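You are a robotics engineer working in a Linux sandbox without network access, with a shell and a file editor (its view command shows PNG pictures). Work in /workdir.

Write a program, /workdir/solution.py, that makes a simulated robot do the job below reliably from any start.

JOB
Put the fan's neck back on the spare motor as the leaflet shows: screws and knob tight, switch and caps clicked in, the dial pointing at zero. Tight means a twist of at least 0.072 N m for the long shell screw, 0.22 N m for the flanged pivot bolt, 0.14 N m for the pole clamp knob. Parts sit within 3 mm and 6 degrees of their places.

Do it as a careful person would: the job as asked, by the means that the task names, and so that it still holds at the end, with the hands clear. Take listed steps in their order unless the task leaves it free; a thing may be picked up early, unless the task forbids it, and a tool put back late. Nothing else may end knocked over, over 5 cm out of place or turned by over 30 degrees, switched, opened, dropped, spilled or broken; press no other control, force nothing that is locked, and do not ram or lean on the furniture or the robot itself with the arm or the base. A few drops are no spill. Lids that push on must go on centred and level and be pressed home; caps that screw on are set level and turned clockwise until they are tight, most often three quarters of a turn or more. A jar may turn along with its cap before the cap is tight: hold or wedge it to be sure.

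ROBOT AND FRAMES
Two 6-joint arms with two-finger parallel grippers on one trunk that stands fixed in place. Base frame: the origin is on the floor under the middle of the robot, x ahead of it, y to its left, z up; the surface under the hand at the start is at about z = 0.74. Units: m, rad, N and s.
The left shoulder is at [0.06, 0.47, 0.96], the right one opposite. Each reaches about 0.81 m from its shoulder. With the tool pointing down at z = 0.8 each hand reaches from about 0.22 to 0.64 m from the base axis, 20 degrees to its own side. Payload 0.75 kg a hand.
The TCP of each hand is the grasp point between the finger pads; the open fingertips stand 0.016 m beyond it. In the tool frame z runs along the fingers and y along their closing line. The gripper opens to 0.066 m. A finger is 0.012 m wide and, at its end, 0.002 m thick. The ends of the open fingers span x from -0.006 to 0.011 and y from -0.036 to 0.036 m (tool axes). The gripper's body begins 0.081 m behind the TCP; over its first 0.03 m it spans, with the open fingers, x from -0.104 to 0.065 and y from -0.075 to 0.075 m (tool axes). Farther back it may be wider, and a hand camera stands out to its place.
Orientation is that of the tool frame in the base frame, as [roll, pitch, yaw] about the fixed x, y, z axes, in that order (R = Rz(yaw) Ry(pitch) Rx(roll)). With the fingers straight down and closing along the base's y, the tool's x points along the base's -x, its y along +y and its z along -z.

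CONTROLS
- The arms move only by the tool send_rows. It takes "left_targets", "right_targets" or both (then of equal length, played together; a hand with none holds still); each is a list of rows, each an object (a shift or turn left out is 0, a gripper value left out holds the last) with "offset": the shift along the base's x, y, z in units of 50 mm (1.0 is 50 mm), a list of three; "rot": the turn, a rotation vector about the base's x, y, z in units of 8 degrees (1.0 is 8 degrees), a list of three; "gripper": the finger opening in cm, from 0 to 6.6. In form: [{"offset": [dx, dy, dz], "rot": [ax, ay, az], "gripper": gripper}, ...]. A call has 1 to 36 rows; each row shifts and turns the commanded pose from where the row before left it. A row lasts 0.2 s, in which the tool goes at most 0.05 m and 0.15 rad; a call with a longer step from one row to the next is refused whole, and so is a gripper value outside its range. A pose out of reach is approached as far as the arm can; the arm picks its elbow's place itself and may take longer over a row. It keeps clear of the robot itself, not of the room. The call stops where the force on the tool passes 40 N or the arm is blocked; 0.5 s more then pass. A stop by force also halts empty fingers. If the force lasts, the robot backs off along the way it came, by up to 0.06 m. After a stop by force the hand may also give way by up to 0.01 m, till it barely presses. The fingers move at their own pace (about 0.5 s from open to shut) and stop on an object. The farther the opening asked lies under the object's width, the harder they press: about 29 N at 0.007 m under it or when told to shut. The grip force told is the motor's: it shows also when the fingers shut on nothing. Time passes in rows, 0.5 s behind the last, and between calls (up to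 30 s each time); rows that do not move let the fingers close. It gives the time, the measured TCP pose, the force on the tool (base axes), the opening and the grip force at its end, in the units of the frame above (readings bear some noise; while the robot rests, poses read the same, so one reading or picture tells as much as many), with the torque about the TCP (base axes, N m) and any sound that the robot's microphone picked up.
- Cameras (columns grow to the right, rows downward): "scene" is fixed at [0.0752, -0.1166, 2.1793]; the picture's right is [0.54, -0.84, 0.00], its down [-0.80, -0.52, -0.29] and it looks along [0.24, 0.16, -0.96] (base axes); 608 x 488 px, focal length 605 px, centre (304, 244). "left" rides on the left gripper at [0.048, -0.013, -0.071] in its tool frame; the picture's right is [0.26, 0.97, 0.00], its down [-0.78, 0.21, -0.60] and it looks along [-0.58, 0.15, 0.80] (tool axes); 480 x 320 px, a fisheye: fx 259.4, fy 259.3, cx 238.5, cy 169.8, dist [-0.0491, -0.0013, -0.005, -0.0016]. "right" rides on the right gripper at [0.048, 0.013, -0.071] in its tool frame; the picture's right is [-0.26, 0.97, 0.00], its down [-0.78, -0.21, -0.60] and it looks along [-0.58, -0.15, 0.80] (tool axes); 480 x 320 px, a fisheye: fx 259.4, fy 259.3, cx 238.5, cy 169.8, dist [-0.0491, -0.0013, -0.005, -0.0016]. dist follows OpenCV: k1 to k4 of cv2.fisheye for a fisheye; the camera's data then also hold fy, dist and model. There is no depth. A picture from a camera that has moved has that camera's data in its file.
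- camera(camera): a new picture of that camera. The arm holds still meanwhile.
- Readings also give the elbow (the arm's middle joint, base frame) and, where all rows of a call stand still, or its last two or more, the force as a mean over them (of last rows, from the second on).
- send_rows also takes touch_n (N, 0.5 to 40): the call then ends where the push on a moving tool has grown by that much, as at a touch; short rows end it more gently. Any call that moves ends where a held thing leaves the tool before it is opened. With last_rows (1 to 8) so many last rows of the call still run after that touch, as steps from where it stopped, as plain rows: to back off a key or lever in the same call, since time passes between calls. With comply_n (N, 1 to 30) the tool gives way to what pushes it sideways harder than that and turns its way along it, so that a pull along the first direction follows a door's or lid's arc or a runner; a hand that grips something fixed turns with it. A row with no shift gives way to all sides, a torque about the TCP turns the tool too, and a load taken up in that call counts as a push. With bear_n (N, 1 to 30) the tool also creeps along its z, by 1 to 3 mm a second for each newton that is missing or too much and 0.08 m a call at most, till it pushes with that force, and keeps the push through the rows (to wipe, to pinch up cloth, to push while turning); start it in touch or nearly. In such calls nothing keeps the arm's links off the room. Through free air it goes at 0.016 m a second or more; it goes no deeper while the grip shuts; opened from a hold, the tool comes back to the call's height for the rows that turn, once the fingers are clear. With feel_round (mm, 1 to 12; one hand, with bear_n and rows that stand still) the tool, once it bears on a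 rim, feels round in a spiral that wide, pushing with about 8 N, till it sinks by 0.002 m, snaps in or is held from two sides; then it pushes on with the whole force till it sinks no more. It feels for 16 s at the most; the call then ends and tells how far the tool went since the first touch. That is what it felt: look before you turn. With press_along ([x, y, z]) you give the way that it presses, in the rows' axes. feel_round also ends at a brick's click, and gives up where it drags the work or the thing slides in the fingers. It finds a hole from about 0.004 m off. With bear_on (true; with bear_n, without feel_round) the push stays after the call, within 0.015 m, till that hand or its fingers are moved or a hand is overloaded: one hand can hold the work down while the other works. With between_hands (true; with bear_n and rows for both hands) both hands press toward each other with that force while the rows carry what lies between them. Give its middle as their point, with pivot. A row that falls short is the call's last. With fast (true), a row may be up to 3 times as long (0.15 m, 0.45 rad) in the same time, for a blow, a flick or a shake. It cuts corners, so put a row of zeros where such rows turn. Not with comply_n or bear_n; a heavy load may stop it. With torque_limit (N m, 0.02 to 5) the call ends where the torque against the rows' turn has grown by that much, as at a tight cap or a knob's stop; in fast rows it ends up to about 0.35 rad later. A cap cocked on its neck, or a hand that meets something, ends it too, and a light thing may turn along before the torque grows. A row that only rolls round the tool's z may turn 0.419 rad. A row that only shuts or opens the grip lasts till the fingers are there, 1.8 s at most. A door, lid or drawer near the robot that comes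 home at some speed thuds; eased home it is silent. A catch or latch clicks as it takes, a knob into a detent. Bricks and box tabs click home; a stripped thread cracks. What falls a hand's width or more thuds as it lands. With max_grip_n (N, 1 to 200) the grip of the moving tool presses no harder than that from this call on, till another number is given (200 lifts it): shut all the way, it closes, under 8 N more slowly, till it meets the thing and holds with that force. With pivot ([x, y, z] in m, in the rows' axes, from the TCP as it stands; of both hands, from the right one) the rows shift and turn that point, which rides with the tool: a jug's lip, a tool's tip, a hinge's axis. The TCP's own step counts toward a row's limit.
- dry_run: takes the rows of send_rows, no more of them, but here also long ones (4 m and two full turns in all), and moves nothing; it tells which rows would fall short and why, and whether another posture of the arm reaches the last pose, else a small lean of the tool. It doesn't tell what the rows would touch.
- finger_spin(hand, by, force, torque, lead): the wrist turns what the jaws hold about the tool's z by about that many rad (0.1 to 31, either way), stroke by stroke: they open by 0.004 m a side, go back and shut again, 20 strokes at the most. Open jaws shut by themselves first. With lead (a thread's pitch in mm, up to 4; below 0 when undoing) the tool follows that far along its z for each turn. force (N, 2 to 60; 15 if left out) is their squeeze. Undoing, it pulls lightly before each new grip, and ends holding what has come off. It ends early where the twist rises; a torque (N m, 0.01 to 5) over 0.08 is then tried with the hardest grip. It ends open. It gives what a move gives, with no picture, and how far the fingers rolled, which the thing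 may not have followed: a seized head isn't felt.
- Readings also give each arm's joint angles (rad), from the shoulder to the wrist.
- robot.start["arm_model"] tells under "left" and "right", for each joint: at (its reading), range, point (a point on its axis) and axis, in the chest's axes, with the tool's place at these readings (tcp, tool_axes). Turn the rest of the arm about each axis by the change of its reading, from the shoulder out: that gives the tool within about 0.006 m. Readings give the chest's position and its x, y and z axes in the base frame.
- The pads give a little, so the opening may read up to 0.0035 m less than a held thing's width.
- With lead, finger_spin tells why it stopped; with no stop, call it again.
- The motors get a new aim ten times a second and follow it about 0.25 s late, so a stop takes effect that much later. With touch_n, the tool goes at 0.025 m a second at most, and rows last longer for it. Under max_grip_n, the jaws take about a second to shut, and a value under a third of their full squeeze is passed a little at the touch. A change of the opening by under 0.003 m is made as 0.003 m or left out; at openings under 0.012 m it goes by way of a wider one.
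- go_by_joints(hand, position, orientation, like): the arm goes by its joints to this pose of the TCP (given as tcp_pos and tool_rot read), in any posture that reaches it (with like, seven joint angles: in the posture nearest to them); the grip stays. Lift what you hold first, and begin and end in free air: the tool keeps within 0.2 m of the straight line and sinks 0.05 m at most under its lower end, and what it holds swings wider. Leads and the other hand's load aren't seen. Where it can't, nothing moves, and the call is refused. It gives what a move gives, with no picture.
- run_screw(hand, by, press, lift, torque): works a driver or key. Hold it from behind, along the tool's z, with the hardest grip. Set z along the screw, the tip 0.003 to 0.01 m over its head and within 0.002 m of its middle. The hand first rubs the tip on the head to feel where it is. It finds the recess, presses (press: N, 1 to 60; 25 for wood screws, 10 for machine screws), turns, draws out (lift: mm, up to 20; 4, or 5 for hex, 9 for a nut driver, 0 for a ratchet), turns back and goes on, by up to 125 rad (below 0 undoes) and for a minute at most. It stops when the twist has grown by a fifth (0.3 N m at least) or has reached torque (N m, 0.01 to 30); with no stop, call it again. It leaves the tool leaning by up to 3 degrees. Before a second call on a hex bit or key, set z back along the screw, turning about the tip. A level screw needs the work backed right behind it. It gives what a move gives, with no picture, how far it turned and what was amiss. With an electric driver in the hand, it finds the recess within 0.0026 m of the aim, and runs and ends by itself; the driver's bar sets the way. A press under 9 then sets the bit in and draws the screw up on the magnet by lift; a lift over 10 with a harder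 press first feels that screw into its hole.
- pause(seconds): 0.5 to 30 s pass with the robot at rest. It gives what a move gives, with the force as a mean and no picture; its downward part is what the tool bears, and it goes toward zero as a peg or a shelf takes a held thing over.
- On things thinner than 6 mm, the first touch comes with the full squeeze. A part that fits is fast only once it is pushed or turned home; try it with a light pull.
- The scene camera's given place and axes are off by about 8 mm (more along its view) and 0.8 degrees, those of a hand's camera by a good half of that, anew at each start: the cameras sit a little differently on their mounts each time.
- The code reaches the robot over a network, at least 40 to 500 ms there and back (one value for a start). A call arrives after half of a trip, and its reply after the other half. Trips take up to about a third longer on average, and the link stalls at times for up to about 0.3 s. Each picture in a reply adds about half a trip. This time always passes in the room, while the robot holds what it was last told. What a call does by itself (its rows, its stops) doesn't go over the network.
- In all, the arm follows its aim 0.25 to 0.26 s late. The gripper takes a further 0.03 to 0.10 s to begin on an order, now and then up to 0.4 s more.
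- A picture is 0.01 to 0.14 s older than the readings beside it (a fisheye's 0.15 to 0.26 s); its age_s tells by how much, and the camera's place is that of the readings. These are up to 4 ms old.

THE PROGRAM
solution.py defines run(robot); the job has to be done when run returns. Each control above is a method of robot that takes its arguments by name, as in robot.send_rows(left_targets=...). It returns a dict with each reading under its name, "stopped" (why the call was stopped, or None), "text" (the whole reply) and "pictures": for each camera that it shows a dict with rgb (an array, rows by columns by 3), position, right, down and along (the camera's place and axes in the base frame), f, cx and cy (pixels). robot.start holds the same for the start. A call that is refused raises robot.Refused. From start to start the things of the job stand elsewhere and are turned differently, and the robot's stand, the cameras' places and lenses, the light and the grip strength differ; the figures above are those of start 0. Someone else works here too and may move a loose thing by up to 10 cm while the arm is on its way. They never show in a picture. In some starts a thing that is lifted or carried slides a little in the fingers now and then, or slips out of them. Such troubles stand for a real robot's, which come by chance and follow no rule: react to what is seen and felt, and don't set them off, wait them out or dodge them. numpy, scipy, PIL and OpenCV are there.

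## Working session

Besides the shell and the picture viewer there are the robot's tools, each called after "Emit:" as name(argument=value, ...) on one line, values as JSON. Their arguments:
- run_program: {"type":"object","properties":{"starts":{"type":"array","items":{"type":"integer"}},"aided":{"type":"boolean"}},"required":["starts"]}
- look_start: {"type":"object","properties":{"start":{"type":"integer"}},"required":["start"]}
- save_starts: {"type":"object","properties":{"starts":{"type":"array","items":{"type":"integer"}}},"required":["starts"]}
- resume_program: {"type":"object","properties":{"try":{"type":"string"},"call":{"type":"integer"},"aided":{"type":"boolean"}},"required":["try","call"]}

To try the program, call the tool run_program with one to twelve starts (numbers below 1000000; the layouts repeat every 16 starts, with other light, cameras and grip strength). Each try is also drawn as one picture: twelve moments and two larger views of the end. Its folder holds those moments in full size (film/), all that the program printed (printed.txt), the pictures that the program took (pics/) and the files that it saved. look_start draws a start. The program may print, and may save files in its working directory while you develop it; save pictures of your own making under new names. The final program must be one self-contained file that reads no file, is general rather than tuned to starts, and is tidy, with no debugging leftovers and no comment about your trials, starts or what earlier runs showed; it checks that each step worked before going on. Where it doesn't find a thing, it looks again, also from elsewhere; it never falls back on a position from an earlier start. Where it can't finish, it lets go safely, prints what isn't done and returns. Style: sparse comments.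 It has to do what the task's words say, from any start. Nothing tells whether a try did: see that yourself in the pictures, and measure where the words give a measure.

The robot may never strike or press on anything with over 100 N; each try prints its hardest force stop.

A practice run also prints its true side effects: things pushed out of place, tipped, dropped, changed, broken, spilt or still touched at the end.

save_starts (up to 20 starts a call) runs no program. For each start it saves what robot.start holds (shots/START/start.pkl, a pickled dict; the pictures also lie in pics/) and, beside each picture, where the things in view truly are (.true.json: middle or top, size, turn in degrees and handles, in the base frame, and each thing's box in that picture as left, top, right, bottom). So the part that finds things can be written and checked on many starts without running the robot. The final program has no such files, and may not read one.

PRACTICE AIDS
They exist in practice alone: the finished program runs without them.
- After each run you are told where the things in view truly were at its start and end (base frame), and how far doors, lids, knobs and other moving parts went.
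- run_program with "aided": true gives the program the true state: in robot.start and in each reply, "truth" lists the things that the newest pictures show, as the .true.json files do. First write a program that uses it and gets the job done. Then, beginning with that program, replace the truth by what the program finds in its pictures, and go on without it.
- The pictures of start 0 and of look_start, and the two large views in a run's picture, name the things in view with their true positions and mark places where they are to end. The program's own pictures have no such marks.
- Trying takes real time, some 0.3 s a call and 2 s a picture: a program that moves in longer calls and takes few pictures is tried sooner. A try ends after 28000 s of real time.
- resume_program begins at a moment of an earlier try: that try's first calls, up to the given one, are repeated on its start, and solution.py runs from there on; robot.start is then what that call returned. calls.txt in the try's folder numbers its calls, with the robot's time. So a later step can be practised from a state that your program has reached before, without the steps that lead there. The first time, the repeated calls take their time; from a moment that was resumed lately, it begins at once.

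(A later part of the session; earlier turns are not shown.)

```bash
cd /workdir; cat src/g_hands.py src/e_parts.py
```

```text
# ---------------------------------------------------------------- taking and setting down

EMPTY = 0.2 * MM


def peck(misses):
    """How far aside to aim after so many misses."""
    return turn(EZ, 137.5 * misses)[:3, 0] * 0.6 * MM * max(misses % 16 - 2, 0) ** 0.5


def shank_merits(picture, poses):
    """How well a screw's shank lies on edges and ends where they end, for a stack of its poses in the camera's frame."""
    tip, axis = poses[:, None, :3, 3], poses[:, None, :3, 2]
    across, arc = unit(np.cross(tip, axis)) * 2.4 * MM, np.linspace(0, np.pi, 12)[:, None]
    shank, strengths, lengths = tip + axis * np.linspace(0, 34, 40)[:, None] * MM, [], []
    for points in (shank + across, shank - across, tip + across * np.cos(arc) + np.cross(across, axis) * np.sin(arc)):
        uv = picture.project(points)
        steps = np.diff(uv, axis=1)
        strengths.append(sum(picture.support(uv[:, 1:] - steps / 2, steps[..., ::-1] * [1, -1], blur) / 255 for blur in (0, 1)))
        lengths.append(np.linalg.norm(steps, axis=-1))
    usual = (strengths[0] + strengths[1])[:, 15:].mean(1).max() / 2 + 1e-3
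    return sum(weight * ((strength / usual - 0.45) * length).sum(1) for strength, length, weight in zip(strengths, lengths, (1, 1, 2)))


class Hands(Room):
    """Looks, takes parts and sets them down."""

    def parked(self, arm):
        return arm.nominal_joints(pose([0.3, arm.shoulder[1], TABLE + 0.27]) @ DOWN)

    def go(self, arm, T, opening=None):
        for other in self.arms:
            if other is not arm and other.held is None:
                self.park(other)
        q = arm.joints(T)
        if not arm.allows(q):
            raise Trouble("that lies out of reach")
        self.travel(arm, q, opening)

    def park(self, arm):
        if np.abs(arm.q - self.parked(arm))[:3].max() > 0.1:
            self.travel(arm, np.r_[self.parked(arm)[:5], np.clip(arm.q[5], -0.5, 0.5)])

    def sight_bench(self, picture):
        arm = picture.arm
        arm.place(picture)
        search = WIDE_SEARCH if len(arm.sightings) < 10 else {}
        return arm.learn(picture, self.bench.T, arm.compare(picture, self.bench.shape, self.bench.T, self.things(self.bench), **search))

    def look(self, arm):
        picture = arm.picture()
        if arm.held is not None:
            picture.blockers.append((arm.held.shape, inv(arm.eye(None)) @ arm.grasp))
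        self.sight_bench(picture)
        return picture

    def refine(self, part, pictures, mm, degrees, blurs=(2, 1)):
        fit = Fit(part.shape, part.T, part.doubt(part.T, mm, degrees, rolled=10), pictures, self.things(part), blurs)
        note("refine", part, pictures, fit)
        if fit.count > 20 and fit.score > 0.25:
            part.T = fit.T
        return fit

    def check_grasp(self, arm, picture, *guesses):
        """Measures how the held part sits in the fingers. It may have slid there, a big part farther than a small one."""
        def fitted(grasp, blurs, mm, degrees):
            return Fit(part.shape, tool @ grasp, part.doubt(grasp, mm, degrees, PAD), [picture], self.things(), blurs)

        def merit(fit):
            between_pads = part.shape.distance(apply(inv(fit.T) @ tool, pads)).min(1).max() < 1.5 * MM
            return (fit.score - 0.1) * min(fit.count, 1.2 * usual) ** 0.5 * between_pads

        part, tool, slide = arm.held, arm.true(picture.q), min(arm.width / (10 * MM), 2.5)
        pads = np.array([HAND[:18:2, :3] + EY * side * arm.width / 2 for side in (1, -1)])
        picture.blockers.pop()
        fit = fitted(arm.grasp, (2, 1), (0.3 * slide + 0.1, 0.25, 0.3 * slide + 0.1), (1.2, 2.5, 1.5))
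        usual = max(fit.count, 40)
        far = [shift(z=z * slide) @ about(PAD, EY * a * DEG) @ arm.grasp for z, a in ((-2.4, 0), (2.4, 0), (4.8, 0), (0, -18), (0, 18))]
        for grasps, odds in () if part.slender else (((arm.grasp, *guesses), 1.2), (far, 1.4)):
            slid = max((fitted(grasp, (3, 2, 1), (slide - 0.3, 0.3, slide - 0.3), (1.7 * slide, 10, 2.5)) for grasp in grasps), key=merit)
            if merit(slid) > odds * merit(fit) + 0.5:
                fit = slid
        note("grasp", part, [picture], fit, tool @ arm.grasp)
        if fit.count > 15 and fit.score > 0.2:
            arm.grasp = inv(tool) @ fit.T
        elif arm.width < EMPTY:
            raise Trouble(f"the {part.name} isn't in the fingers")
        picture.blockers.append((part.shape, inv(arm.eye(None)) @ arm.grasp))

    def check_screw(self, arm):
        """Measures how a held screw hangs, from either side of where the hand is, since the hole below would pass for its tip."""
        part, here, pictures = arm.held, arm.tool, []
        for side in (1, -1):
            arm.glide(here @ shift(y=13 * side), rest=1)
            pictures.append(self.look(arm))
        pitches, yaws = (a.ravel() * DEG for a in np.meshgrid(np.arange(-40, 40.1, 0.5), np.arange(-4, 4.1, 0.4)))
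        grasps = pose(PAD) @ spun(0, yaws) @ spun(1, pitches) @ pose(-PAD) @ arm.grasp
        merits = sum(shank_merits(picture, inv(arm.eye(None)) @ grasps) for picture in pictures)
        grasp = grasps[(merits - 2 * np.log1p((pitches / (5 * DEG)) ** 2)).argmax()]
        riding = [copy.copy(picture) for picture in pictures]
        for picture in riding:
            picture.T, picture.blockers = arm.eye(arm.q), picture.blockers[:2]
        fit = Fit(part.shape, arm.tool @ grasp, part.doubt(grasp, 0.3, (0.5, 0.7, 1.5), PAD), riding, [], (), (2, 1.5))
        note("grasp", part, riding, fit, arm.tool @ arm.grasp, "merit %.0f" % merits.max())
        arm.grasp = inv(arm.tool) @ fit.T
        return pictures

    def seat_of(self, key):
        seat = SEATS[key]
        return self.parts.get(seat.base, self.bench).T @ seat.T

    def check_seat(self, arm, key):
        """Measures afresh what the hand holds and the shell that bears a part's seat."""
        if arm.held is not None and arm.held.slender:
            pictures = self.check_screw(arm)
        else:
            pictures = [self.look(arm)]
            if arm.held is not None:
                self.check_grasp(arm, *pictures)
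        if SEATS[key].base:
            shell, level = self.parts[SEATS[key].base], self.seat_of(SEATS[key].base)
            shell.T = level @ exp(log(inv(level) @ shell.T) * [1, 1, 0.5, 0.5, 0.5, 1])
            self.refine(shell, pictures, (0.4, 0.7, 0.2), 0.3)
        return pictures

    def hover(self, arm, T, opening, least=25 * MM):
        """The lowest pose over T from which the hand can travel; where straight up lies out of reach, the shoulder alone lifts it."""
        heights = least + np.arange(0, 60, 5) * MM
        q = arm.joints(np.array([lifted(T, height) for height in heights]))
        q = np.where(arm.allows(q)[:, None], q, arm.joints(T) - np.outer(heights / REACH, np.eye(6)[1]))
        above = arm.true(q[self.clearance(arm, q, opening, self.things(), arm.load, 18 * MM).argmax()])
        return above if apply(T, PAD)[2] > TABLE + 62 * MM or self.in_hole(arm, T) else self.aslant(arm, T, opening, above)

    def in_hole(self, arm, T):
        return arm.held is not None and self.distance(apply(T, arm.load), [(self.bench.shape, self.bench.T)]).min() < -3 * MM

    def aslant(self, arm, T, opening, above):
        """Where something overhangs the way from T to a pose above, the end of a better way."""
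        def spare(end):
            q = arm.joints(np.array([between(T, end, share) for share in np.linspace(0, 1, 21)]))
            return self.clearance(arm, q, opening, self.things(), arm.load, 18 * MM) - (arm.stretch(q) > REACH) - ~arm.allows(q[-1])

        def worth(end):
            room = spare(end)
            return np.minimum(room - 5 * MM, 0).sum() + room[-1] / 2 - norm((end - T)[:3, 3]) / 30

        room = spare(above)
        if (room > np.minimum(np.maximum.accumulate(room), 4 * MM) - 1 * MM).all():
            return above
        ways = itertools.product((30, 45, 65), (25, 45, 70), range(0, 360, 30))
        return max([above, *(pose(turn(EZ, yaw)[:3, :3] @ [aside, 0, up] * MM) @ T for up, aside, yaw in ways)], key=worth)

    def stance(self, point, tip=TIP, hover=30 * MM, arms=None, roll=0.0):
        """The arm and the pose with which a tip of the tool reaches a point most upright."""
        aslant = pose(R=rot(np.cross(unit(tip + EZ * self.busy.links[2]), EZ))) @ pose(-tip)
        for lean in np.arange(0, 30, 0.5):
            for arm in sorted(arms or self.arms, key=lambda arm: norm(point - arm.shoulder)):
                T = pose(point) @ turn(EZ, heading(point - arm.shoulder)) @ turn(EY, -lean) @ DOWN @ spun(2, roll) @ aslant
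                if arm.stretch(arm.joints(lifted(T, hover))) < REACH - 3 * MM:
                    return arm, T
        raise Trouble("that lies out of reach")

    def roomiest(self, arm, T, least, most, things, enough=2 * MM):
        """The widest opening for which the fingers have room."""
        openings = np.minimum(np.linspace(most, least, 7), WIDEST)
        return openings[self.clearance(arm, np.tile(arm.joints(T), (7, 1)), openings, things, enough=enough).round(4).argmax()]

    def come_down(self, arm, T, above, point=PAD, opening=None, within=0.45 * MM):
        """Stops a height over T, from where a dip takes a point of the tool to its place."""
        q = arm.joints(T)
        before = arm.true(q + np.eye(6)[1] * above / arm.jacobian(q, point)[2, 1])
        if arm.height(before) > 12 * MM:
            arm.glide(lifted(before, 8 * MM), 12 * MM, opening=opening)
        if opening is not None or norm(apply(before - arm.tool, point)) > 2.5 * MM:
            arm.glide(before, 3 * MM, opening=opening)
        arm.settle(T, point, within)
        note("settled", arm, T, point)

    def edge_in(self, arm, T, opening, things):
        """Where the way down to T is narrow, goes most of it in small, exact steps."""
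        way = np.array([between(arm.tool, T, share) for share in np.linspace(0, 1, 4 + int(arm.height(T) / (6 * MM)))])[1:-2]
        narrow = self.clearance(arm, arm.joints(way), opening, things) < 2 * MM
        for step in way[max(narrow.argmax() - 1, 0):] if narrow.any() else ():
            arm.glide(step, 12 * MM, opening=opening)
            arm.trim(step)
            note("gripped", arm, step, PAD)
            if arm.height(step) > 4 * MM:
                raise Trouble("something is in the hand's way")

    def lies_so(self, arm, part):
        """Measures a loose part from close by; tells whether it lies the way round that it was thought to."""
        pictures = [self.look(arm)]
        fit = self.refine(part, pictures, (1.5, 1.5, 0.5), (0.7, 0.7, 3))
        rivals = [Fit(part.shape, T, part.doubt(T, (1.5, 1.5, 0.5), (0.7, 0.7, 3)), pictures, self.things(part), (2, 1))
                  for T in (part.T @ other for other in part.mistaken) if part.resting(T)[2, :3] @ T[2, :3] > 0.9]
        best = max([fit, *rivals], key=lambda rival: rival.score * (rival.count > 0.7 * fit.count))
        if best.score > max(1.12 * fit.score, 0.35):
            note("refine", part, pictures, best, part.T, "REVERSED")
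            part.T = part.facing(best.T, part.T)
            return False
        if fit.score < 0.19:
            raise Trouble(f"the {part.name} isn't where it was")
        return True

    def take(self, part, take):
        """Picks a part up, unless it proves to lie otherwise than the grip was chosen for."""
        arm, before, width = take.arm, part.T, part.widths[take.grip]
        above = self.hover(arm, lifted(take.tool, 10 * MM), min(take.opening + 4 * MM, WIDEST), 20 * MM)
        self.go(arm, above, self.roomiest(arm, above, take.opening, WIDEST, self.things(), 15 * MM))
        if not self.lies_so(arm, part):
            return False
        T = part.T @ inv(before) @ take.tool
        if part.fold > 4 or not arm.allows(arm.joints(T)):
            T = pose(apply(T, PAD) - apply(take.tool, PAD)) @ take.tool
        opening = self.roomiest(arm, T, take.opening - 2 * MM, take.opening + 9 * MM, self.things(part))
        part.fumbles.append(T)
        self.edge_in(arm, T, opening, self.things(part))
        self.come_down(arm, T, 5 * MM, opening=opening, within=0.7 * MM)
        arm.dip(T)
        arm.grip(0)
        note("gripped", arm, T, PAD)
        if arm.width < 0.5 * width - 4 * MM or arm.width > take.opening:
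            raise Trouble(f"the {part.name} isn't in the fingers")
        lying = inv(arm.tool) @ part.T
        grip = max(part.turns @ part.grips[take.grip], key=lambda grip: np.trace(lying @ grip))
        arm.held, arm.grasp, arm.span = part, pose((apply(lying @ grip, PAD) - PAD) * [1, 0, 1]) @ inv(grip), arm.width
        if self.in_hole(arm, arm.tool):
            arm.draw_out(18 * MM, 3 * MM)
        arm.glide(self.hover(arm, lifted(T, arm.height(T)), width, 30 * MM - arm.height(T)), 10 * MM, rest=1)
        self.check_grasp(arm, self.look(arm), lying)
        part.fumbles.clear()
        return True

    def placing(self, arm, poses, lead, costs=0, leans=(2, 4, 6)):
        """The handiest of some poses for the held part, or None. At need it leans about its point `lead`, as if turned in the fingers."""
        for lean, rise in ((0, 1), (0, 4), *((lean, 4) for lean in leans)):
            tools = np.concatenate([poses @ inv(arm.grasp) @ about(apply(arm.grasp, lead), EY * way * lean * DEG) for way in (1, -1)])
            cost = self.effort(arm, lifted(tools, rise * MM), arm.width + 4 * MM, self.things(), 35).reshape(2, -1) + costs
            if np.isfinite(cost).any():
                return tools[(cost.ravel() + 0.05 * np.abs(arm.joints(tools)[:, 5] - arm.q[5])).argmin()] @ arm.grasp
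        return None

    def sink(self, arm, depth, point=PAD, pace=4 * MM):
        """Lowers the tool straight by a depth, or till it bears."""
        T = lifted(arm.tool, -depth)
        for _ in range(20):
            left = arm.height(T)
            if left < 4 * MM or arm.bears():
                break
            arm.glide(lifted(T, max(left - pace, 2 * MM)), 2 * MM, free=False)
            note("sink", arm, T, PAD)
        return arm.dip(T, point, 2)

    def press(self, arm, force, point):
        """Bears straight down through a point of the tool till a click or a force, then eases off."""
        aim = arm.aim
        with contextlib.suppress(Trouble):
            for _ in range(8):
                missing = force - arm.force[2]
                if missing < 1.5 or arm.clicked:
                    break
                arm.play([arm.aim - arm.jacobian(arm.q, point)[2] * min(0.8 * missing, 10) / STIFFNESS])
                note("press", arm, arm.tool, PAD)
            arm.play([aim])

    def withdraw(self, arm):
        """Stops bearing, opens the jaws a little, lifts them clear and opens them as far as there is room."""
        if arm.bears():
            arm.nudge(np.zeros(6), relax=True)
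        T, things = arm.tool, self.things()
        if arm.held is not None:
            arm.held.T, arm.held = T @ arm.grasp, None
        with contextlib.suppress(Trouble):
            arm.grip(self.roomiest(arm, T, arm.width + 6 * MM, arm.width + 14 * MM, things))
        above = self.hover(arm, T, WIDEST, 25 * MM)
        arm.glide(above, 8 * MM)
        arm.grip(self.roomiest(arm, above, arm.width, WIDEST, self.things(), 10 * MM))

    def set_down(self, arm, stops):
        """Sets the held part down at the best of the stops, and makes sure of how it lies."""
        part, (poses, _, remaining) = arm.held, stops
        costs = np.repeat(np.minimum(remaining, 30), part.fold)
        goal = self.placing(arm, np.concatenate(poses), part.shape.middle, costs, (4, 8, 15, 25, 40, 60))
        T = self.stance(poses[0, 0, :3, 3], arms=[arm])[1] if goal is None else goal @ inv(arm.grasp)
        jaws = HAND[:, :3] + HAND[:, 3:4] * EY * arm.width
        T = lifted(T, TABLE - min(apply(T @ arm.grasp, part.points)[:, 2].min(), apply(T, jaws)[:, 2].min()))
        self.go(arm, self.hover(arm, T, arm.width))
        self.come_down(arm, T, 5 * MM, within=3 * MM)
        arm.dip(lifted(T, -1 * MM), ticks=2)
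        self.withdraw(arm)
        part.T = part.settled(part.T, TABLE)
        if self.refine(part, [self.look(arm)], (2, 2, 0.1), (0.1, 0.1, 5)).score < 0.25:
            raise Trouble(f"the {part.name} doesn't lie as it was set down")


# ---------------------------------------------------------------- the parts

ROUND = 24
# Redness and brightness beside the table's wood.
BLACK, WHITE, GREY, STEEL, RED, BROWN, ORANGE = (0, -1.8), (0, 0.9), (0, 0.4), (0, 0), (0.85, -0.9), (0.35, -0.9), (0.35, -0.3)


def hand_points():
    """Points of the shut right hand: place, the way it goes as the jaws open, and the room that it needs."""
    rows = []
    for side, z in itertools.product((1, -1), (15.6, 12, 8, 3, -3, -10, -19, -30, -41)):
        s = (15.6 - z) / 56.6
        for x, y in itertools.product(np.linspace(-3.4 - 16 * s, 8.6 + 12.4 * s, 3), (5 * s, 2 + 19 * s)):
            rows.append((x, side * y, z, side, 0.6 + 4 * s))
    rows += [(x, side * y, -53, side, 6) for side in (1, -1) for x in (-22, 0, 23) for y in (5, 21)]
    rows += [(x, side * 15, -66, side, 12) for side in (1, -1) for x in (-12, 12)]
    rows += [(x, y, -86, 0, 15.5) for x in (-7, 7) for y in np.linspace(-65, 65, 9)]
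    rows += [(x, y, z, 0, 20) for y in (-9, 9) for x, z in ((-93, -100), (-80, -116))]
    rows += [(-52, 0, -118, 0, 22), (-22, 0, -115, 0, 25), (-5, 0, -115, 0, 21), (54, 15, -80, 0, 14), (35, 8, -88, 0, 7)]
    rows += [(0, 0, z, 0, 37) for z in (-152, -178)]
    return np.array(rows) * [MM, MM, MM, 0.5, MM]


HAND = hand_points()


def pinch(z, width, x=0.0, across=(0,), dislike=0.0, askew=0):
    """Places where the pads can close on a part: frame (closing along its y), width, a cost, and how far askew will do to fetch it."""
    return [(shift(x, 0, z) @ (turn(EZ, a) if np.isscalar(a) else a), width * MM, dislike, askew) for a in across]


class Thing:
    """A shape, and T, where it is believed to be."""

    def __init__(self, shape, T=None):
        self.shape, self.T, self.sure = shape, T, False


class Part(Thing):
    """A loose part, the ways it can rest and those it may be set down in.

    It fits again after 1 / fold of a turn about its z, and looks the same after that or after 1 / looks of a turn.
    From afar its pose may be `mistaken` by some other turns. A slender one is held so that the camera sees its tip, and needs a steady hand.
    """

    def __init__(self, name, shape, fold, colour, pinches, rests=(0,), stays=None, looks=None, mistaken=(), slender=False):
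        super().__init__(shape)
        self.name, self.fold, self.colour, self.mistaken, self.slender = name, fold, colour, mistaken, slender
        self.fitted, self.wound, self.misses, self.fumbles = False, 0.0, 0, []
        self.turns, self.alike = (spun(2, np.arange(n) * 2 * np.pi / n) for n in (fold, looks or fold))
        points = np.vstack([shape.edges(eye)[:, :3] for eye in (EX, EY, EX + EY, EX - EY)])
        self.points = points[np.unique((points / (0.13 * shape.radius)).round(), axis=0, return_index=True)[1]]
        leans = [[turn(EY, r) if np.isscalar(r) else r for r in ways] for ways in (rests, stays or rests[:1])]
        self.rests, self.stays = ([lifted(R, -(points @ R[2, :3]).min()) for R in ways] for ways in leans)
        grips = [(F @ turn(EZ, flip) @ turn(EY, tilt) @ DOWN @ pose(-PAD), *rest)
                 for F, *rest in pinches for flip in ((0, 180) if fold % 2 or F[2, 1] or F[0, 3] else (0,)) for tilt in np.arange(-180, 180, 7.5)]
        body = HAND[:, 4] * (HAND[:, 3] == 0)
        grips = [g for g in grips if (shape.distance(apply(g[0], HAND[:, :3] + HAND[:, 3:4] * EY * (g[1] + 2 * MM))) > body).all()]
        grips = [g for g in grips if not slender or inv(g[0])[0, 3] > 6 * MM]
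        self.grips, self.widths, self.dislikes, self.askews = map(np.array, zip(*grips))

    def facing(self, T, earlier):
        """Of the poses that look like T, the one that is most like an earlier one, above all in its x axis."""
        return max(T @ self.alike, key=lambda T: (T * earlier)[:3, :2].sum(0) @ (3, 1))

    def resting(self, T):
        """The rest that is nearest to a pose."""
        return max(np.concatenate([rest @ self.alike for rest in self.rests]), key=lambda rest: T[2, :3] @ rest[2, :3])

    def same_side_up(self, A, B):
        return ((self.resting(A) @ self.turns)[:, 2, :3] @ self.resting(B)[2, :3]).max() > 0.999

    def settled(self, T, floor):
        """The pose in which it comes to rest when let go at T."""
        rest = self.resting(T)
        R = T @ inv(rest)
        rest = turn(EZ, heading([R[0, 0] + R[1, 1], R[1, 0] - R[0, 1]])) @ rest
        return pose([*(apply(T, self.shape.middle) - apply(rest, self.shape.middle))[:2], floor]) @ rest

    def bite(self, tools, widths):
        """For some tool poses, how far from their tips both jaws still meet the part."""
        depths, shares = np.arange(1, 17, 1.5) * MM, np.array([[0.47, 0.4], [-0.47, -0.4]])
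        tools = (inv(self.T) @ tools @ pose(TIP + PAD * EX))[:, None, None, None, :3]
        points = tools[..., 3] + tools[..., 1] * (widths[:, None, None] * shares)[..., None, None] - tools[..., 2] * depths[:, None]
        return np.where(self.shape.distance(points) < 0, depths, 0.5 * MM).max((2, 3)).min(1)

    def misgivings(self, tools):
        """A cost for tool poses like those with which taking it has failed."""
        return sum(3 * np.exp(-(((tools - T)[:, :3] / [0.5, 0.5, 0.5, 10 * MM]) ** 2).sum((1, 2))) for T in self.fumbles)

    def doubt(self, T, mm, degrees, point=None, rolled=0):
        """Covariance in the part's frame, from deviations about its middle or a point, in the axes that T is given in."""
        A = adjoint(inv(T) @ pose(apply(T, self.shape.middle) if point is None else point))
        A[5] *= self.fold != ROUND
        return A @ spread(mm, degrees) @ A.T + spread(0, (0, 0, rolled * (4 < self.fold < ROUND)))


def make_parts():
    around, flat = np.arange(0, 180, 30), turn(EX, 90)
    tumbles = [about(13.8 * MM * EZ, axis * np.pi / 2) for axis in (EX, -EX, 2 * EX, EY, -EY)]
    screws = [Part(f"{side} shell screw", screw_shape(), ROUND, STEEL, pinch(42.5, 8.2) + pinch(42, 8.2, -2.9, dislike=2)
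                   + pinch(24, 4.8, -1.2, dislike=1, askew=40), (87,), slender=True) for side in ("left", "right")]
    return dict(
        ring=Part("tilt ring", ring_shape(), ROUND, BLACK, pinch(5, 37.4) + pinch(7, 37.4, dislike=0.3)),
        lower=Part("lower shell", lower_shape(), 1, WHITE, pinch(28, 38.6, -59), (0, 180)),
        switch=Part("switch", switch_shape(), 1, BROWN, pinch(18, 27.5, across=(0, 90))
                    + pinch(14, 27.5, across=(0, 90), dislike=0.5, askew=20), (0, 90), (0, -90), looks=4, mistaken=tumbles),
        terminal=Part("terminal block", terminal_shape(), 2, ORANGE,
                      pinch(16, 13.4, askew=40) + pinch(16, 31.4, across=(90,)), (0, flat, 90)),
        capacitor=Part("capacitor", capacitor_shape(), 2, BLACK, pinch(21, 13.6, askew=40) + pinch(21, 31.7, across=(90,)), (0, flat)),
        sleeve=Part("pole sleeve", sleeve_shape(), ROUND, BLACK, pinch(0, 31.8, askew=40) + pinch(0, 52, 11, (flat,), 1, 10)
                    + pinch(-17, 31.8, dislike=1, askew=20) + pinch(17, 31.8, dislike=1, askew=20)
                    + pinch(-22, 7, 13.5, (90,), 3, 60) + pinch(22, 7, 13.5, (90,), 3, 60), (90, 0)),
        upper=Part("upper shell", upper_shape(), 1, WHITE, pinch(25, 14.4, -79.5, (90,))),
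        screw1=screws[0],
        screw2=screws[1],
        washer=Part("washer", washer_shape(), ROUND, RED, pinch(3.6, 27.4) + pinch(5, 27.4, dislike=0.3) + pinch(6, 27.4, dislike=1)),
        bolt=Part("pivot bolt", bolt_shape(), ROUND, STEEL, pinch(25, 20.8) + pinch(14, 4.6, dislike=1, askew=50)
                  + pinch(26.5, 8, -7, (turn(EY, 19) @ flat,), dislike=2, askew=20), (71, 180), (71, 90)),
        bush=Part("cord bush", bush_shape(), ROUND, BLACK, pinch(13, 15.8), (0, 90, 180), (0, 90)),
        cap=Part("pivot cap", cap_shape(), ROUND, GREY, pinch(8, 34.6)),
        knob=Part("clamp knob", knob_shape(), 8, BLACK, pinch(22, 29.6, across=(0, 15, 30), askew=20)
                  + pinch(18.5, 29.6, across=(0, 22), dislike=1), (51, 90, 0, 180, 148), (51, 86)),
        dial=Part("dial", dial_shape(), 1, BLACK, pinch(18, 6.4) + pinch(8, 34, across=around, dislike=0.3)),
    )


class Seat:
    """Where a part goes on its base part. Its point `lead` meets the rim `entry` millimetres higher, and is surely in below `inside`.

    It is let go `drop` above its place. `push` is the height of its top and the opening of the fingers that press on it.
    In a `shallow` seat a part only stays once it has clicked.
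    """

    def __init__(self, base, T, entry, inside, lead=(0, 0, 0), drop=0.0, push=(), thread=None, shallow=False):
        self.base, self.T, self.push, self.thread, self.shallow = base, T, [v * MM for v in push], thread, shallow
        self.entry, self.inside, self.lead, self.drop = entry * MM, inside * MM, np.array(lead) * MM, drop * MM


class Thread:
    """The twist that a fastener needs, its pitch and turns, the height of its recess if any, and where the fingertips hold it."""

    def __init__(self, torque, pitch, turns, head, level, width, flanged=False):
        self.torque, self.turns, self.flanged = torque, turns, flanged
        self.pitch, self.head, self.level, self.opening = np.array([pitch, head, level, width + 8.5]) * MM

    def proud(self, wound):
        """How far it still stands out after some turns."""
        return max(self.turns - wound, 0) * self.pitch


# In the leaflet's order.
SEATS = dict(
    ring=Seat(None, shift(0, 0, 57.7), 21.5, 17),
    lower=Seat(None, shift(-71.7, 0, 46), 13, 10, (71.7, 0, 20.5)),
    switch=Seat("lower", shift(0, 0, 9.7) @ turn(EZ, -90), 5, 4.2, push=(27.7, 14)),
    terminal=Seat("lower", shift(26.5, 0, 9.7) @ turn(EZ, 90), 5, 2.5),
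    capacitor=Seat("lower", shift(-26.5, 0, 9.7) @ turn(EZ, 90), 5, 2.5),
    sleeve=Seat("lower", shift(-77, 0, 29.6) @ turn(EY, 90), 16, 13, drop=5),
    upper=Seat("lower", shift(0, 0, 30), 13, 10),
    screw1=Seat("upper", shift(0, 34.8, -10.8), 40.3, 20, drop=5, thread=Thread(0.072, 0.8, 6.1, 43.9, 41.8, 8.2)),
    screw2=Seat("upper", shift(0, -34.8, -10.8), 40.3, 20, drop=5, thread=Thread(0.072, 0.8, 6.1, 43.9, 41.8, 8.2)),
    washer=Seat(None, shift(0, 0, 75.9), 3.5, 2.3),
    bolt=Seat(None, shift(0, 0, 56.3), 23, 16, drop=12, thread=Thread(0.22, 0.9, 6.5, 29.3, 25.3, 9.2, flanged=True)),
    bush=Seat("upper", shift(30.3, 0, 30.1), 6.3, 4.2, push=(17.8, 8), shallow=True),
    cap=Seat(None, shift(0, 0, 75.2), 10, 7, push=(14, 12)),
    knob=Seat("upper", shift(-79.5, 0, 20), 11, 8, drop=5, thread=Thread(0.14, 1.1, 5, 0, 17.5, 31)),
    dial=Seat("upper", shift(0, 0, 30.5) @ turn(EZ, 90), 6.5, 6.5, push=(22.9, 0)),
)
```

```bash
cd /workdir; cat src/d_arm.py; cat dev/mk.py dev/m_job.py
```

```text
# ---------------------------------------------------------------- an arm

DOWN = turn(EY, 180)
PAD = np.array([3.0, 0, 13.0]) * MM
TIP = np.array([0, 0, 15.4]) * MM
WIDEST = 66 * MM
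REACH = 0.6
# A joint hangs by SAG, trails its aim by PLAY in the way it last moved, and gives by 1 / STIFFNESS under a torque.
SAG = np.array([0, 20.0, 8.0, 0, 1.0, 0]) * 1e-3
PLAY = np.array([2.5, 15.0, 6.0, 3.0, 3.5, 3.0]) * 1e-3
LEEWAY = np.array([0.05, 0.003, 0.05, 0.05, 0.05, 0.05])
TICK = 1.6e-3
STIFFNESS = np.array([200.0, 430, 430, 100, 100, 50])
ROLL_STIFFNESS = 9.3
# Doubt about the arm's base, its joints' zeros and the camera's mount.
DOUBT = np.r_[np.array([20, 20, 7]) * MM, np.array([0.4, 0.4, 2, 0.6, 0.6, 0.6, 2.5, 2.5, 2.5]) * DEG, [3.5 * MM] * 3, [0.45 * DEG] * 3]
FINGERS = {side: finger_shape(side) for side in (1, -1)}
FAT_FINGERS = {side: finger_shape(side, 0.9) for side in (1, -1)}


class Trouble(Exception):
    """A step went otherwise than planned."""


def spun(axis, angles):
    """Rotations about one coordinate axis, as a stack of poses."""
    i, j = (axis + 1) % 3, (axis + 2) % 3
    T = np.zeros(np.shape(angles) + (4, 4)) + np.eye(4)
    T[..., i, i] = T[..., j, j] = np.cos(angles)
    T[..., j, i] = np.sin(angles)
    T[..., i, j] = -T[..., j, i]
    return T


def small_log(T):
    w = [T[..., 2, 1] - T[..., 1, 2], T[..., 0, 2] - T[..., 2, 0], T[..., 1, 0] - T[..., 0, 1]]
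    return np.concatenate([T[..., :3, 3], np.stack(w, -1) / 2], -1)


def lifted(T, height):
    return pose(EZ * height) @ T


def between(A, B, share):
    return pose(A[:3, 3] + share * (B[:3, 3] - A[:3, 3]), rot(share * rotvec(B[:3, :3] @ A[:3, :3].T)) @ A[:3, :3])


class Arm:
    """Kinematics, calibration and motion. Poses are true ones; joint values are as the motors read them."""

    def __init__(self, robot, side):
        self.robot, self.side = robot, side
        model, chest = robot.start["arm_model"][side], np.array(robot.start["chest position"])
        self.shoulder, elbow, wrist = np.array(model["point"])[[1, 3, 5]] + chest
        tool = pose(model["tcp"] + chest, np.array(model["tool_axes"]).T)
        self.links = norm(elbow - self.shoulder), norm(wrist - elbow), norm(tool[:3, 3] - wrist)
        self.forget()
        real = [0, 1, 3, 4, 5, 6]
        q = self.nominal_joints(tool)
        self.signs = np.sign((self.jacobian(q)[3:].T * np.array(model["axis"])[real]).sum(1))
        self.zeros = q - self.signs * np.array(model["at"])[real]
        self.limits = np.sort(self.zeros + self.signs * np.array(model["range"])[real].T, 0) + [[1], [-1]] * LEEWAY
        self.read(robot.start)
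        self.lens = Picture(robot.start["pictures"][side])
        self.mount = inv(self.nominal(self.q)) @ self.lens.T
        self.aim, self.way, self.lag = self.q, np.zeros(6), -SAG
        self.held, self.grasp, self.span, self.clicked = None, None, 0.0, False

    # kinematics

    def chain(self, q):
        """Frames at the elbow, the wrist and the tool."""
        upper, fore, hand = (pose(EX * length) for length in self.links)
        elbow = pose(self.shoulder) @ spun(2, q[..., 0]) @ spun(1, q[..., 1]) @ upper
        wrist = elbow @ spun(1, q[..., 2]) @ fore
        return elbow, wrist, wrist @ spun(0, q[..., 3]) @ spun(1, q[..., 4]) @ spun(0, q[..., 5]) @ (hand @ spun(1, np.pi / 2))

    def nominal(self, q):
        return self.chain(q)[2]

    def nominal_joints(self, T):
        upper, fore, hand = self.links
        v = T[..., :3, 3] - hand * T[..., :3, 2] - self.shoulder
        waist = np.arctan2(v[..., 1], v[..., 0])
        elbow = np.arccos(np.clip(((v * v).sum(-1) - upper ** 2 - fore ** 2) / (2 * upper * fore), -1, 1))
        shoulder = -np.arctan2(v[..., 2], np.hypot(v[..., 0], v[..., 1])) - np.arctan2(fore * np.sin(elbow), upper + fore * np.cos(elbow))
        M = spun(1, -shoulder - elbow) @ spun(2, -waist) @ T @ spun(1, -np.pi / 2)
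        wrist = np.arctan2(M[..., 1, 0], -M[..., 2, 0]), np.arccos(np.clip(M[..., 0, 0], -1, 1)), np.arctan2(M[..., 0, 1], M[..., 0, 2])
        return np.stack([waist, shoulder, elbow, *wrist], -1)

    def base(self, errors):
        return pose(self.shoulder) @ exp(errors[:6]) @ pose(-self.shoulder)

    def true(self, q, errors=None):
        errors = self.errors if errors is None else errors
        return self.base(errors) @ self.nominal(q + errors[6:12])

    def joints(self, T):
        return self.nominal_joints(inv(self.base(self.errors)) @ T) - self.errors[6:12]

    def stretch(self, q):
        upper, fore, _ = self.links
        return np.sqrt(upper ** 2 + fore ** 2 + 2 * upper * fore * np.cos(q[..., 2]))

    def unsteadiness(self, q):
        """The nearer the arm is to being straight, the more its elbow jitters."""
        return 8 * np.exp((self.stretch(q) - REACH) / (30 * MM))

    def allows(self, q):
        within = ((q > self.limits[0]) & (q < self.limits[1])).all(-1)
        return within & (self.stretch(q) < REACH) & (self.stretch(q) > 0.17) & (q[..., 4] > 0.2) & (np.abs(q[..., [0, 3]]) < 1.9).all(-1)

    def jacobian(self, q, point=(0, 0, 0)):
        """How a point of the tool moves and turns with each joint, in the room's axes."""
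        T = self.true(q + np.vstack([np.zeros(6), np.eye(6) * 1e-6])) @ pose(point)
        return adjoint(pose(R=T[0, :3, :3])) @ small_log(inv(T[0]) @ T[1:]).T / 1e-6

    @property
    def tool(self):
        return self.true(self.q)

    @property
    def load(self):
        """Points of the held part in the tool's frame."""
        return np.zeros((0, 3)) if self.held is None else apply(self.grasp, self.held.points)

    # calibration

    def forget(self):
        self.errors, self.doubt, self.sightings = np.zeros(18), np.diag(DOUBT ** 2), []

    def eye(self, q, errors=None):
        """The camera's pose in the room, or without joint values in the tool's frame."""
        errors = self.errors if errors is None else errors
        mount = self.mount @ exp(errors[12:])
        return mount if q is None else self.true(q, errors) @ mount

    def eye_jacobian(self, q):
        back = np.linalg.inv(self.eye(q))
        return np.stack([small_log(back @ self.eye(q, self.errors + e)) for e in np.eye(18) * 1e-6], -1) / 1e-6

    def compare(self, picture, shape, T, others, carried=False, **search):
        """Fits a shape whose pose T is known, in the room or on the tool, within the doubt about the camera."""
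        A, J = adjoint(inv(T) @ picture.T), self.eye_jacobian(None if carried else picture.q)
        return Fit(shape, T, A @ (2 * J @ self.doubt @ J.T + spread(0.4, 0.12)) @ A.T, [picture], others, **search)

    def learn(self, picture, T, fit, carried=False):
        """Takes a good fit as a measurement of where the camera truly is."""
        if fit.count < 60 or fit.score < 0.27:
            return False
        q, A = None if carried else picture.q, adjoint(inv(fit.T) @ picture.T)
        information = 0.3 * A.T @ fit.information @ A
        information = np.linalg.solve(np.eye(6) + information @ spread(0.15, 0.05), information)
        self.sightings.append((q, self.eye(q) @ inv(picture.T) @ T @ inv(fit.T) @ picture.T, information))
        self.calibrate()
        self.place(picture)
        return True

    def recentre(self):
        """Shifts and turns all sightings so that the arm's base stands at its own place; returns that change."""
        change = inv(self.base(self.errors * np.isin(range(18), (0, 1, 5))))
        self.sightings = [(q, T if q is None else change @ T, information) for q, T, information in self.sightings]
        self.calibrate()
        return change

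    def calibrate(self):
        groups = [[s for s in self.sightings if (s[0] is None) == carried] for carried in (False, True)]
        for _ in range(3):
            H, b = np.diag(DOUBT ** -2), -self.errors / DOUBT ** 2
            for group in filter(None, groups):
                q, seen, information = zip(*group)
                q = None if q[0] is None else np.array(q)
                miss = small_log(np.linalg.inv(self.eye(q)) @ np.array(seen))
                J = np.broadcast_to(self.eye_jacobian(q), (len(miss), 6, 18))
                chi = np.einsum("ni,nij,nj->n", miss, information, miss)
                weighted = J.transpose(0, 2, 1) @ (np.array(information) / np.sqrt(1 + chi / 8)[:, None, None])
                H, b = H + (weighted @ J).sum(0), b + (weighted @ miss[..., None]).sum(0)[:, 0]
            self.doubt = np.linalg.inv(H)
            self.errors = self.errors + self.doubt @ b

    def place(self, picture):
        picture.T = self.eye(picture.q)
        back = inv(self.eye(None))
        picture.blockers[:2] = [(FAT_FINGERS[s], back @ pose(EY * s * picture.width / 2)) for s in (1, -1)]

    def picture(self):
        picture = Picture(self.robot.camera(camera=self.side)["pictures"][self.side])
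        picture.q, picture.width, picture.arm = self.q, self.width, self
        self.place(picture)
        return picture

    def sight_fingers(self, picture):
        solids = [Hull(s.corners / MM + [0, side * picture.width / MM / 2, 0], i == 0)
                  for side in (1, -1) for i, s in enumerate(FINGERS[side].solids)]
        picture.blockers = []
        fit = self.compare(picture, Shape(solids), self.true(picture.q), [], carried=True, **WIDE_SEARCH)
        self.learn(picture, self.true(picture.q), fit, carried=True)
        self.place(picture)

    # motion

    def read(self, reply):
        self.q = self.zeros + self.signs * np.delete(reply[self.side + "_joint angles"], 2)
        self.width = reply[self.side + "_width"]
        self.force, self.torque = np.array(reply[self.side + "_contact_force"]), np.array(reply[self.side + "_ft_torque"])

    def aim_for(self, q, way=0):
        """The aim under which the joints come to rest at q, having moved a given way; the shoulder's load grows with reach."""
        load = np.ones(6)
        load[1] = (self.links[0] * np.cos(q[1]) + self.links[1] * np.cos(q[1] + q[2])) / 0.48
        return q + (self.lag + PLAY * way) * load

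    def jump(self, q, mend=True):
        """Goes by the joints, after which the aim is known exactly, whereas rows let it drift."""
        T = self.nominal(q)
        angles = np.arctan2(T[2, 1], T[2, 2]), -np.arcsin(T[2, 0]), np.arctan2(T[1, 0], T[0, 0])
        like = np.insert((q - self.zeros) * self.signs, 2, 0)
        self.moved(q, self.robot.go_by_joints(hand=self.side, position=T[:3, 3].tolist(), orientation=np.array(angles).tolist(),
                                              like=like.tolist()), mend)

    def moved(self, aim, reply, mend=True):
        self.read(reply)
        self.aim = aim
        self.clicked |= any(line.startswith("heard") and ("snap" in line or "click" in line) for line in reply["text"].splitlines())
        if reply["stopped"]:
            self.aim, self.way = self.q, np.zeros(6)
            if mend:
                with contextlib.suppress(self.robot.Refused):
                    self.jump(self.aim_for(self.q), mend=False)
            raise Trouble(f"the {self.side} arm was stopped")

    def play(self, aims, opening=None, fast=False):
        """Sends joint aims as rows."""
        steps = []
        for a, b in zip([self.aim, *aims], aims):
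            way = log(inv(self.nominal(a)) @ self.nominal(b))
            steps += list(np.linspace(a, b, 2 + int(max(norm(way[:3]) / 0.048, norm(way[3:]) / (0.42 if fast else 0.145))))[1:])
        for first in range(0, len(steps), 36):
            part = np.array(steps[first:first + 36])
            T = self.nominal(np.vstack([self.aim, part]))
            rows = [{"offset": ((B[:3, 3] - A[:3, 3]) / 0.05).round(9).tolist(),
                     "rot": (rotvec(B[:3, :3] @ A[:3, :3].T) / (8 * DEG)).round(9).tolist()} for A, B in zip(T, T[1:])]
            if opening is not None:
                rows[0]["gripper"] = float(np.clip(opening * 100, 0, 6.6))
            self.moved(part[-1], self.robot.send_rows(**{self.side + "_targets": rows}, fast=fast))

    def follow(self, path, opening=None, rest=0, free=True):
        """Moves the joints along a path. In free air, what they fall short by is made up for in later moves."""
        aims, start = [], self.q
        for before, q in zip([start, *path], path):
            self.way = np.clip(self.way + (q - before) / 0.0005, -1, 1)
            aims.append(self.aim_for(q, self.way))
        self.play(aims + aims[-1:] * rest, opening)
        if free:
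            short = (path[-1] - self.q) * (np.abs(self.q - start) > 0.006)
            self.lag = np.clip(self.lag + 0.2 * short, -SAG - PLAY, -SAG + PLAY)

    def nudge(self, step, relax=False, ticks=1):
        """A small step of some joints; one that sticks gets a further tick each time. Relaxed, the others don't creep."""
        way = np.sign(step)
        change = way * np.maximum(way * (self.aim_for(self.q + step, 0.85 * way) - self.aim), ticks * TICK)
        if relax:
            change = np.where(way, change, self.aim_for(self.q) - self.aim)
        self.way = np.where(way, way, self.way * (not relax))
        try:
            self.jump(self.aim + change)
        except self.robot.Refused:
            note("refused")
            self.play([self.aim + change])

    def grip(self, opening):
        self.play([self.aim], opening)

    def roll(self, by, point=TIP):
        """Rolls the hand clockwise about the line from the wrist through a point of the tool."""
        axis = unit(point + EZ * self.links[2])
        q = self.joints(self.tool @ np.array([about(point, axis * a) for a in np.linspace(0, by, 2 + int(abs(by) / 0.34))]))
        self.play(list(self.aim + np.unwrap(q, axis=0)[1:] - q[0]), fast=True)

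    def twist(self):
        """The torque with which the hand rolls clockwise, from how far it trails its aim."""
        return (self.aim[5] - self.q[5]) * ROLL_STIFFNESS

    def paced(self, a, b):
        """A straight way in joint space, cut into rows."""
        shares = np.linspace(0, 1, 41)
        T = self.nominal(a + shares[:, None] * (b - a))
        steps = small_log(np.linalg.inv(T[:-1]) @ T[1:])
        time = np.r_[0, np.cumsum(np.maximum(np.linalg.norm(steps[:, :3], axis=1) / 0.032, np.linalg.norm(steps[:, 3:], axis=1) / 0.1))]
        return list(a + np.interp(np.linspace(0, time[-1], int(time[-1]) + 2)[1:], time, shares)[:, None] * (b - a))

    def glide(self, T, pace=6 * MM, **how):
        """Moves the tool in a straight line."""
        start = self.tool
        way = log(inv(start) @ T)
        n = 1 + int(max(norm(way[:3]) / pace, norm(way[3:]) / 0.08))
        path = self.joints(np.array([between(start, T, (i + 1) / n) for i in range(n)]))
        if (self.stretch(path) > REACH + 4 * MM).any() or np.abs(np.diff([self.q, *path], axis=0)).max() > 1:
            raise Trouble("that lies out of reach")
        self.follow(list(path), **how)

    def settle(self, T, point=PAD, within=0.45 * MM, height=None, tries=9):
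        """Sets the wrist so that the shoulder alone, in going down, takes a point of the tool to its place in T.

        With a tolerance for the height, the elbow takes it there instead, which it does in finer steps.
        """
        joints = [1 if height is None else 2, 3, 4, 5]
        for left in range(tries, -1, -1):
            miss = apply(T, point) - apply(self.tool, point)
            twist = rotvec(T[:3, :3] @ self.tool[:3, :3].T)[2]
            J = self.jacobian(self.q, point)[[0, 1, 2, 5]]
            if height is not None and (abs(miss[2]) < height or left < tries / 2):
                miss[2] = 0
            step, A = np.zeros(6), J[:, joints]
            step[joints] = np.linalg.solve(A.T @ A + 0.01 ** 2 * np.eye(4), A.T @ np.r_[miss, twist])
            off = np.abs(step) * np.r_[0, 0, 0, np.linalg.norm(J[:2, 3:5], axis=0), 0.045] / within
            off[2] = 0 if height is None else abs(miss[2]) / height
            if off.max() < 1 or not left:
                return
            if left < tries - 1 and angle(self.tool[:3, 2], T[:3, 2]) > 5:
                raise Trouble("something is in the hand's way")
            step *= off >= 1
            if 0 < abs(step[3]) < 0.005:
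                step[0], step[3] = step[3] * (J[:2, 3] @ J[:2, 0]) / (J[:2, 0] @ J[:2, 0]), 0
            self.nudge(step, relax=True)

    def trim(self, T, point=PAD, within=1 * MM):
        """Brings all joints to their values for T, till a point of the tool is in its place."""
        for _ in range(6):
            step = self.joints(T) - self.q
            if norm(apply(T, point) - apply(self.tool, point)) < within or np.abs(step).max() < 1.5 * TICK:
                return
            self.nudge(step * (np.abs(step) > 1.5 * TICK), relax=True)

    def draw_out(self, height, step):
        """Lifts a thing out of a narrow hole, each joint aiming only a little ahead, so that it doesn't wedge."""
        T = self.tool
        for _ in range(40):
            risen = max(self.height(T), 0)
            if risen > height:
                return
            way = self.joints(lifted(T, 1.2 * risen + step)) - self.q
            self.nudge(way * (np.abs(way) > TICK), relax=True)
            note("sink", self, T, PAD)
        raise Trouble("it sticks in its hole")

    def rise(self, height, point=PAD):
        """Lifts the tool by the shoulder alone."""
        T = lifted(self.tool, height)
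        for _ in range(6):
            if self.height(T, point) < -0.25 * height:
                self.nudge(np.eye(6)[1] * self.height(T, point) / -self.jacobian(self.q, point)[2, 1], ticks=2)

    def height(self, T, point=PAD):
        return (apply(self.tool, point) - apply(T, point))[2]

    def bears(self):
        return self.force[2] > 8

    def dip(self, T, point=PAD, ticks=1):
        """Lowers the tool by the shoulder till it bears or is down at T; tells how far above T it is then."""
        for _ in range(14):
            left = self.height(T, point)
            if left < 0.6 * MM or self.bears():
                break
            self.nudge(np.eye(6)[1] * min(left, 3 * MM) / -self.jacobian(self.q, point)[2, 1], ticks=ticks)
            note("sink", self, T, point)
        return self.height(T, point)
# mk.py main.py "dict(...)"  -> development build ; mk.py final [path] -> plain build
import sys,glob,re
src=re.sub(r'~(?=-?\d)','',''.join(open(f).read() for f in sorted(glob.glob('/workdir/src/[a-y]_*.py'))))
R=lambda f:open('/workdir/dev/'+f).read()
if sys.argv[1]=='final':
    src=re.sub(r'(?m)^ *note\(.*\n','',src); compile(src,'s','exec'); assert 'note(' not in src
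    open(sys.argv[2] if sys.argv[2:] else '/workdir/solution.py','w').write(src)
else: open('/workdir/solution.py','w').write("import os\nos.environ['OPENBLAS_NUM_THREADS']='1'\n"+src+R('aid.py')+R('hooks.py')+'CFG=%s\n'%sys.argv[2]+R(sys.argv[1]))
def main(job):
    if not CFG.get('state'):
        job.survey()
        for k,p in job.parts.items(): say('seen',k,p.sure,'MISSING' if p.T is None else off_truth(p,p.T))
    if CFG.get('first'): exec(CFG['first'],globals(),dict(job=job))
    for key in CFG.get('steps',list(SEATS)):
        snapshot(key)
        try:
            if key in CFG.get('exp',()):
                if not job.parts[key].fitted: job.persist(key,job.advance)
                snapshot('turn_'+key); globals()['exp_'+key](job)
            else: job.fit_part(key)
        except Exception as e:
            say('FAILED',key,e if isinstance(e,Trouble) else traceback.format_exc()); print('FAILED',key,str(e)[:80])
            if any(a.held is job.driver for a in job.arms): break
            try: job.withdraw(job.busy)
            except Exception as e: say('no withdraw',e)
            if key in('lower','upper'): break
        if SPY.truth: say('RESULT',key,off_truth(job.parts[key],job.seat_of(key)))
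    job.clear_hands()
def exp_screw2(job):
    if job.arms[0].held is None:
        for k in('screw1','screw2'): job.persist(k,job.twirl); snapshot('twirled')
        job.wield_driver(); snapshot('wield')
    for k in('screw1','screw2'): job.persist(k,job.drive)
    snapshot('stow'); job.stow_driver()
def exp_drop(job,where):
    state=dict(first=True)
    def step(key):
        if state.pop('first',None):
            job.draw_driver(); arm=job.arms[1]
            if where=='carry': job.go(arm,pose(job.bench.T[:3,3]*[0,1,0]+[0.36,-0.2,TABLE+0.09]-(arm.tool@arm.grasp)[:3,3])@arm.tool)
            if where in('meet','cradle'): job.pass_left(); arm=job.arms[0]
            if where=='cradle': job.go(arm,job.stance(apply(job.bench.T,[-0.08,-0.07,0.13]),arm.grasp[:3,3],0.014,[arm])[1])
            snapshot('drop'); arm.grip(0.06); arm.play([arm.aim]*5); arm.grip(0); job.busy=arm
            raise Trouble('dropped on purpose')
        say('RETRIEVED'); job.wield_driver(); return job.stow_driver()
    try: job.persist('bolt',step)
    except Trouble as e: say('FAILED',e)
```

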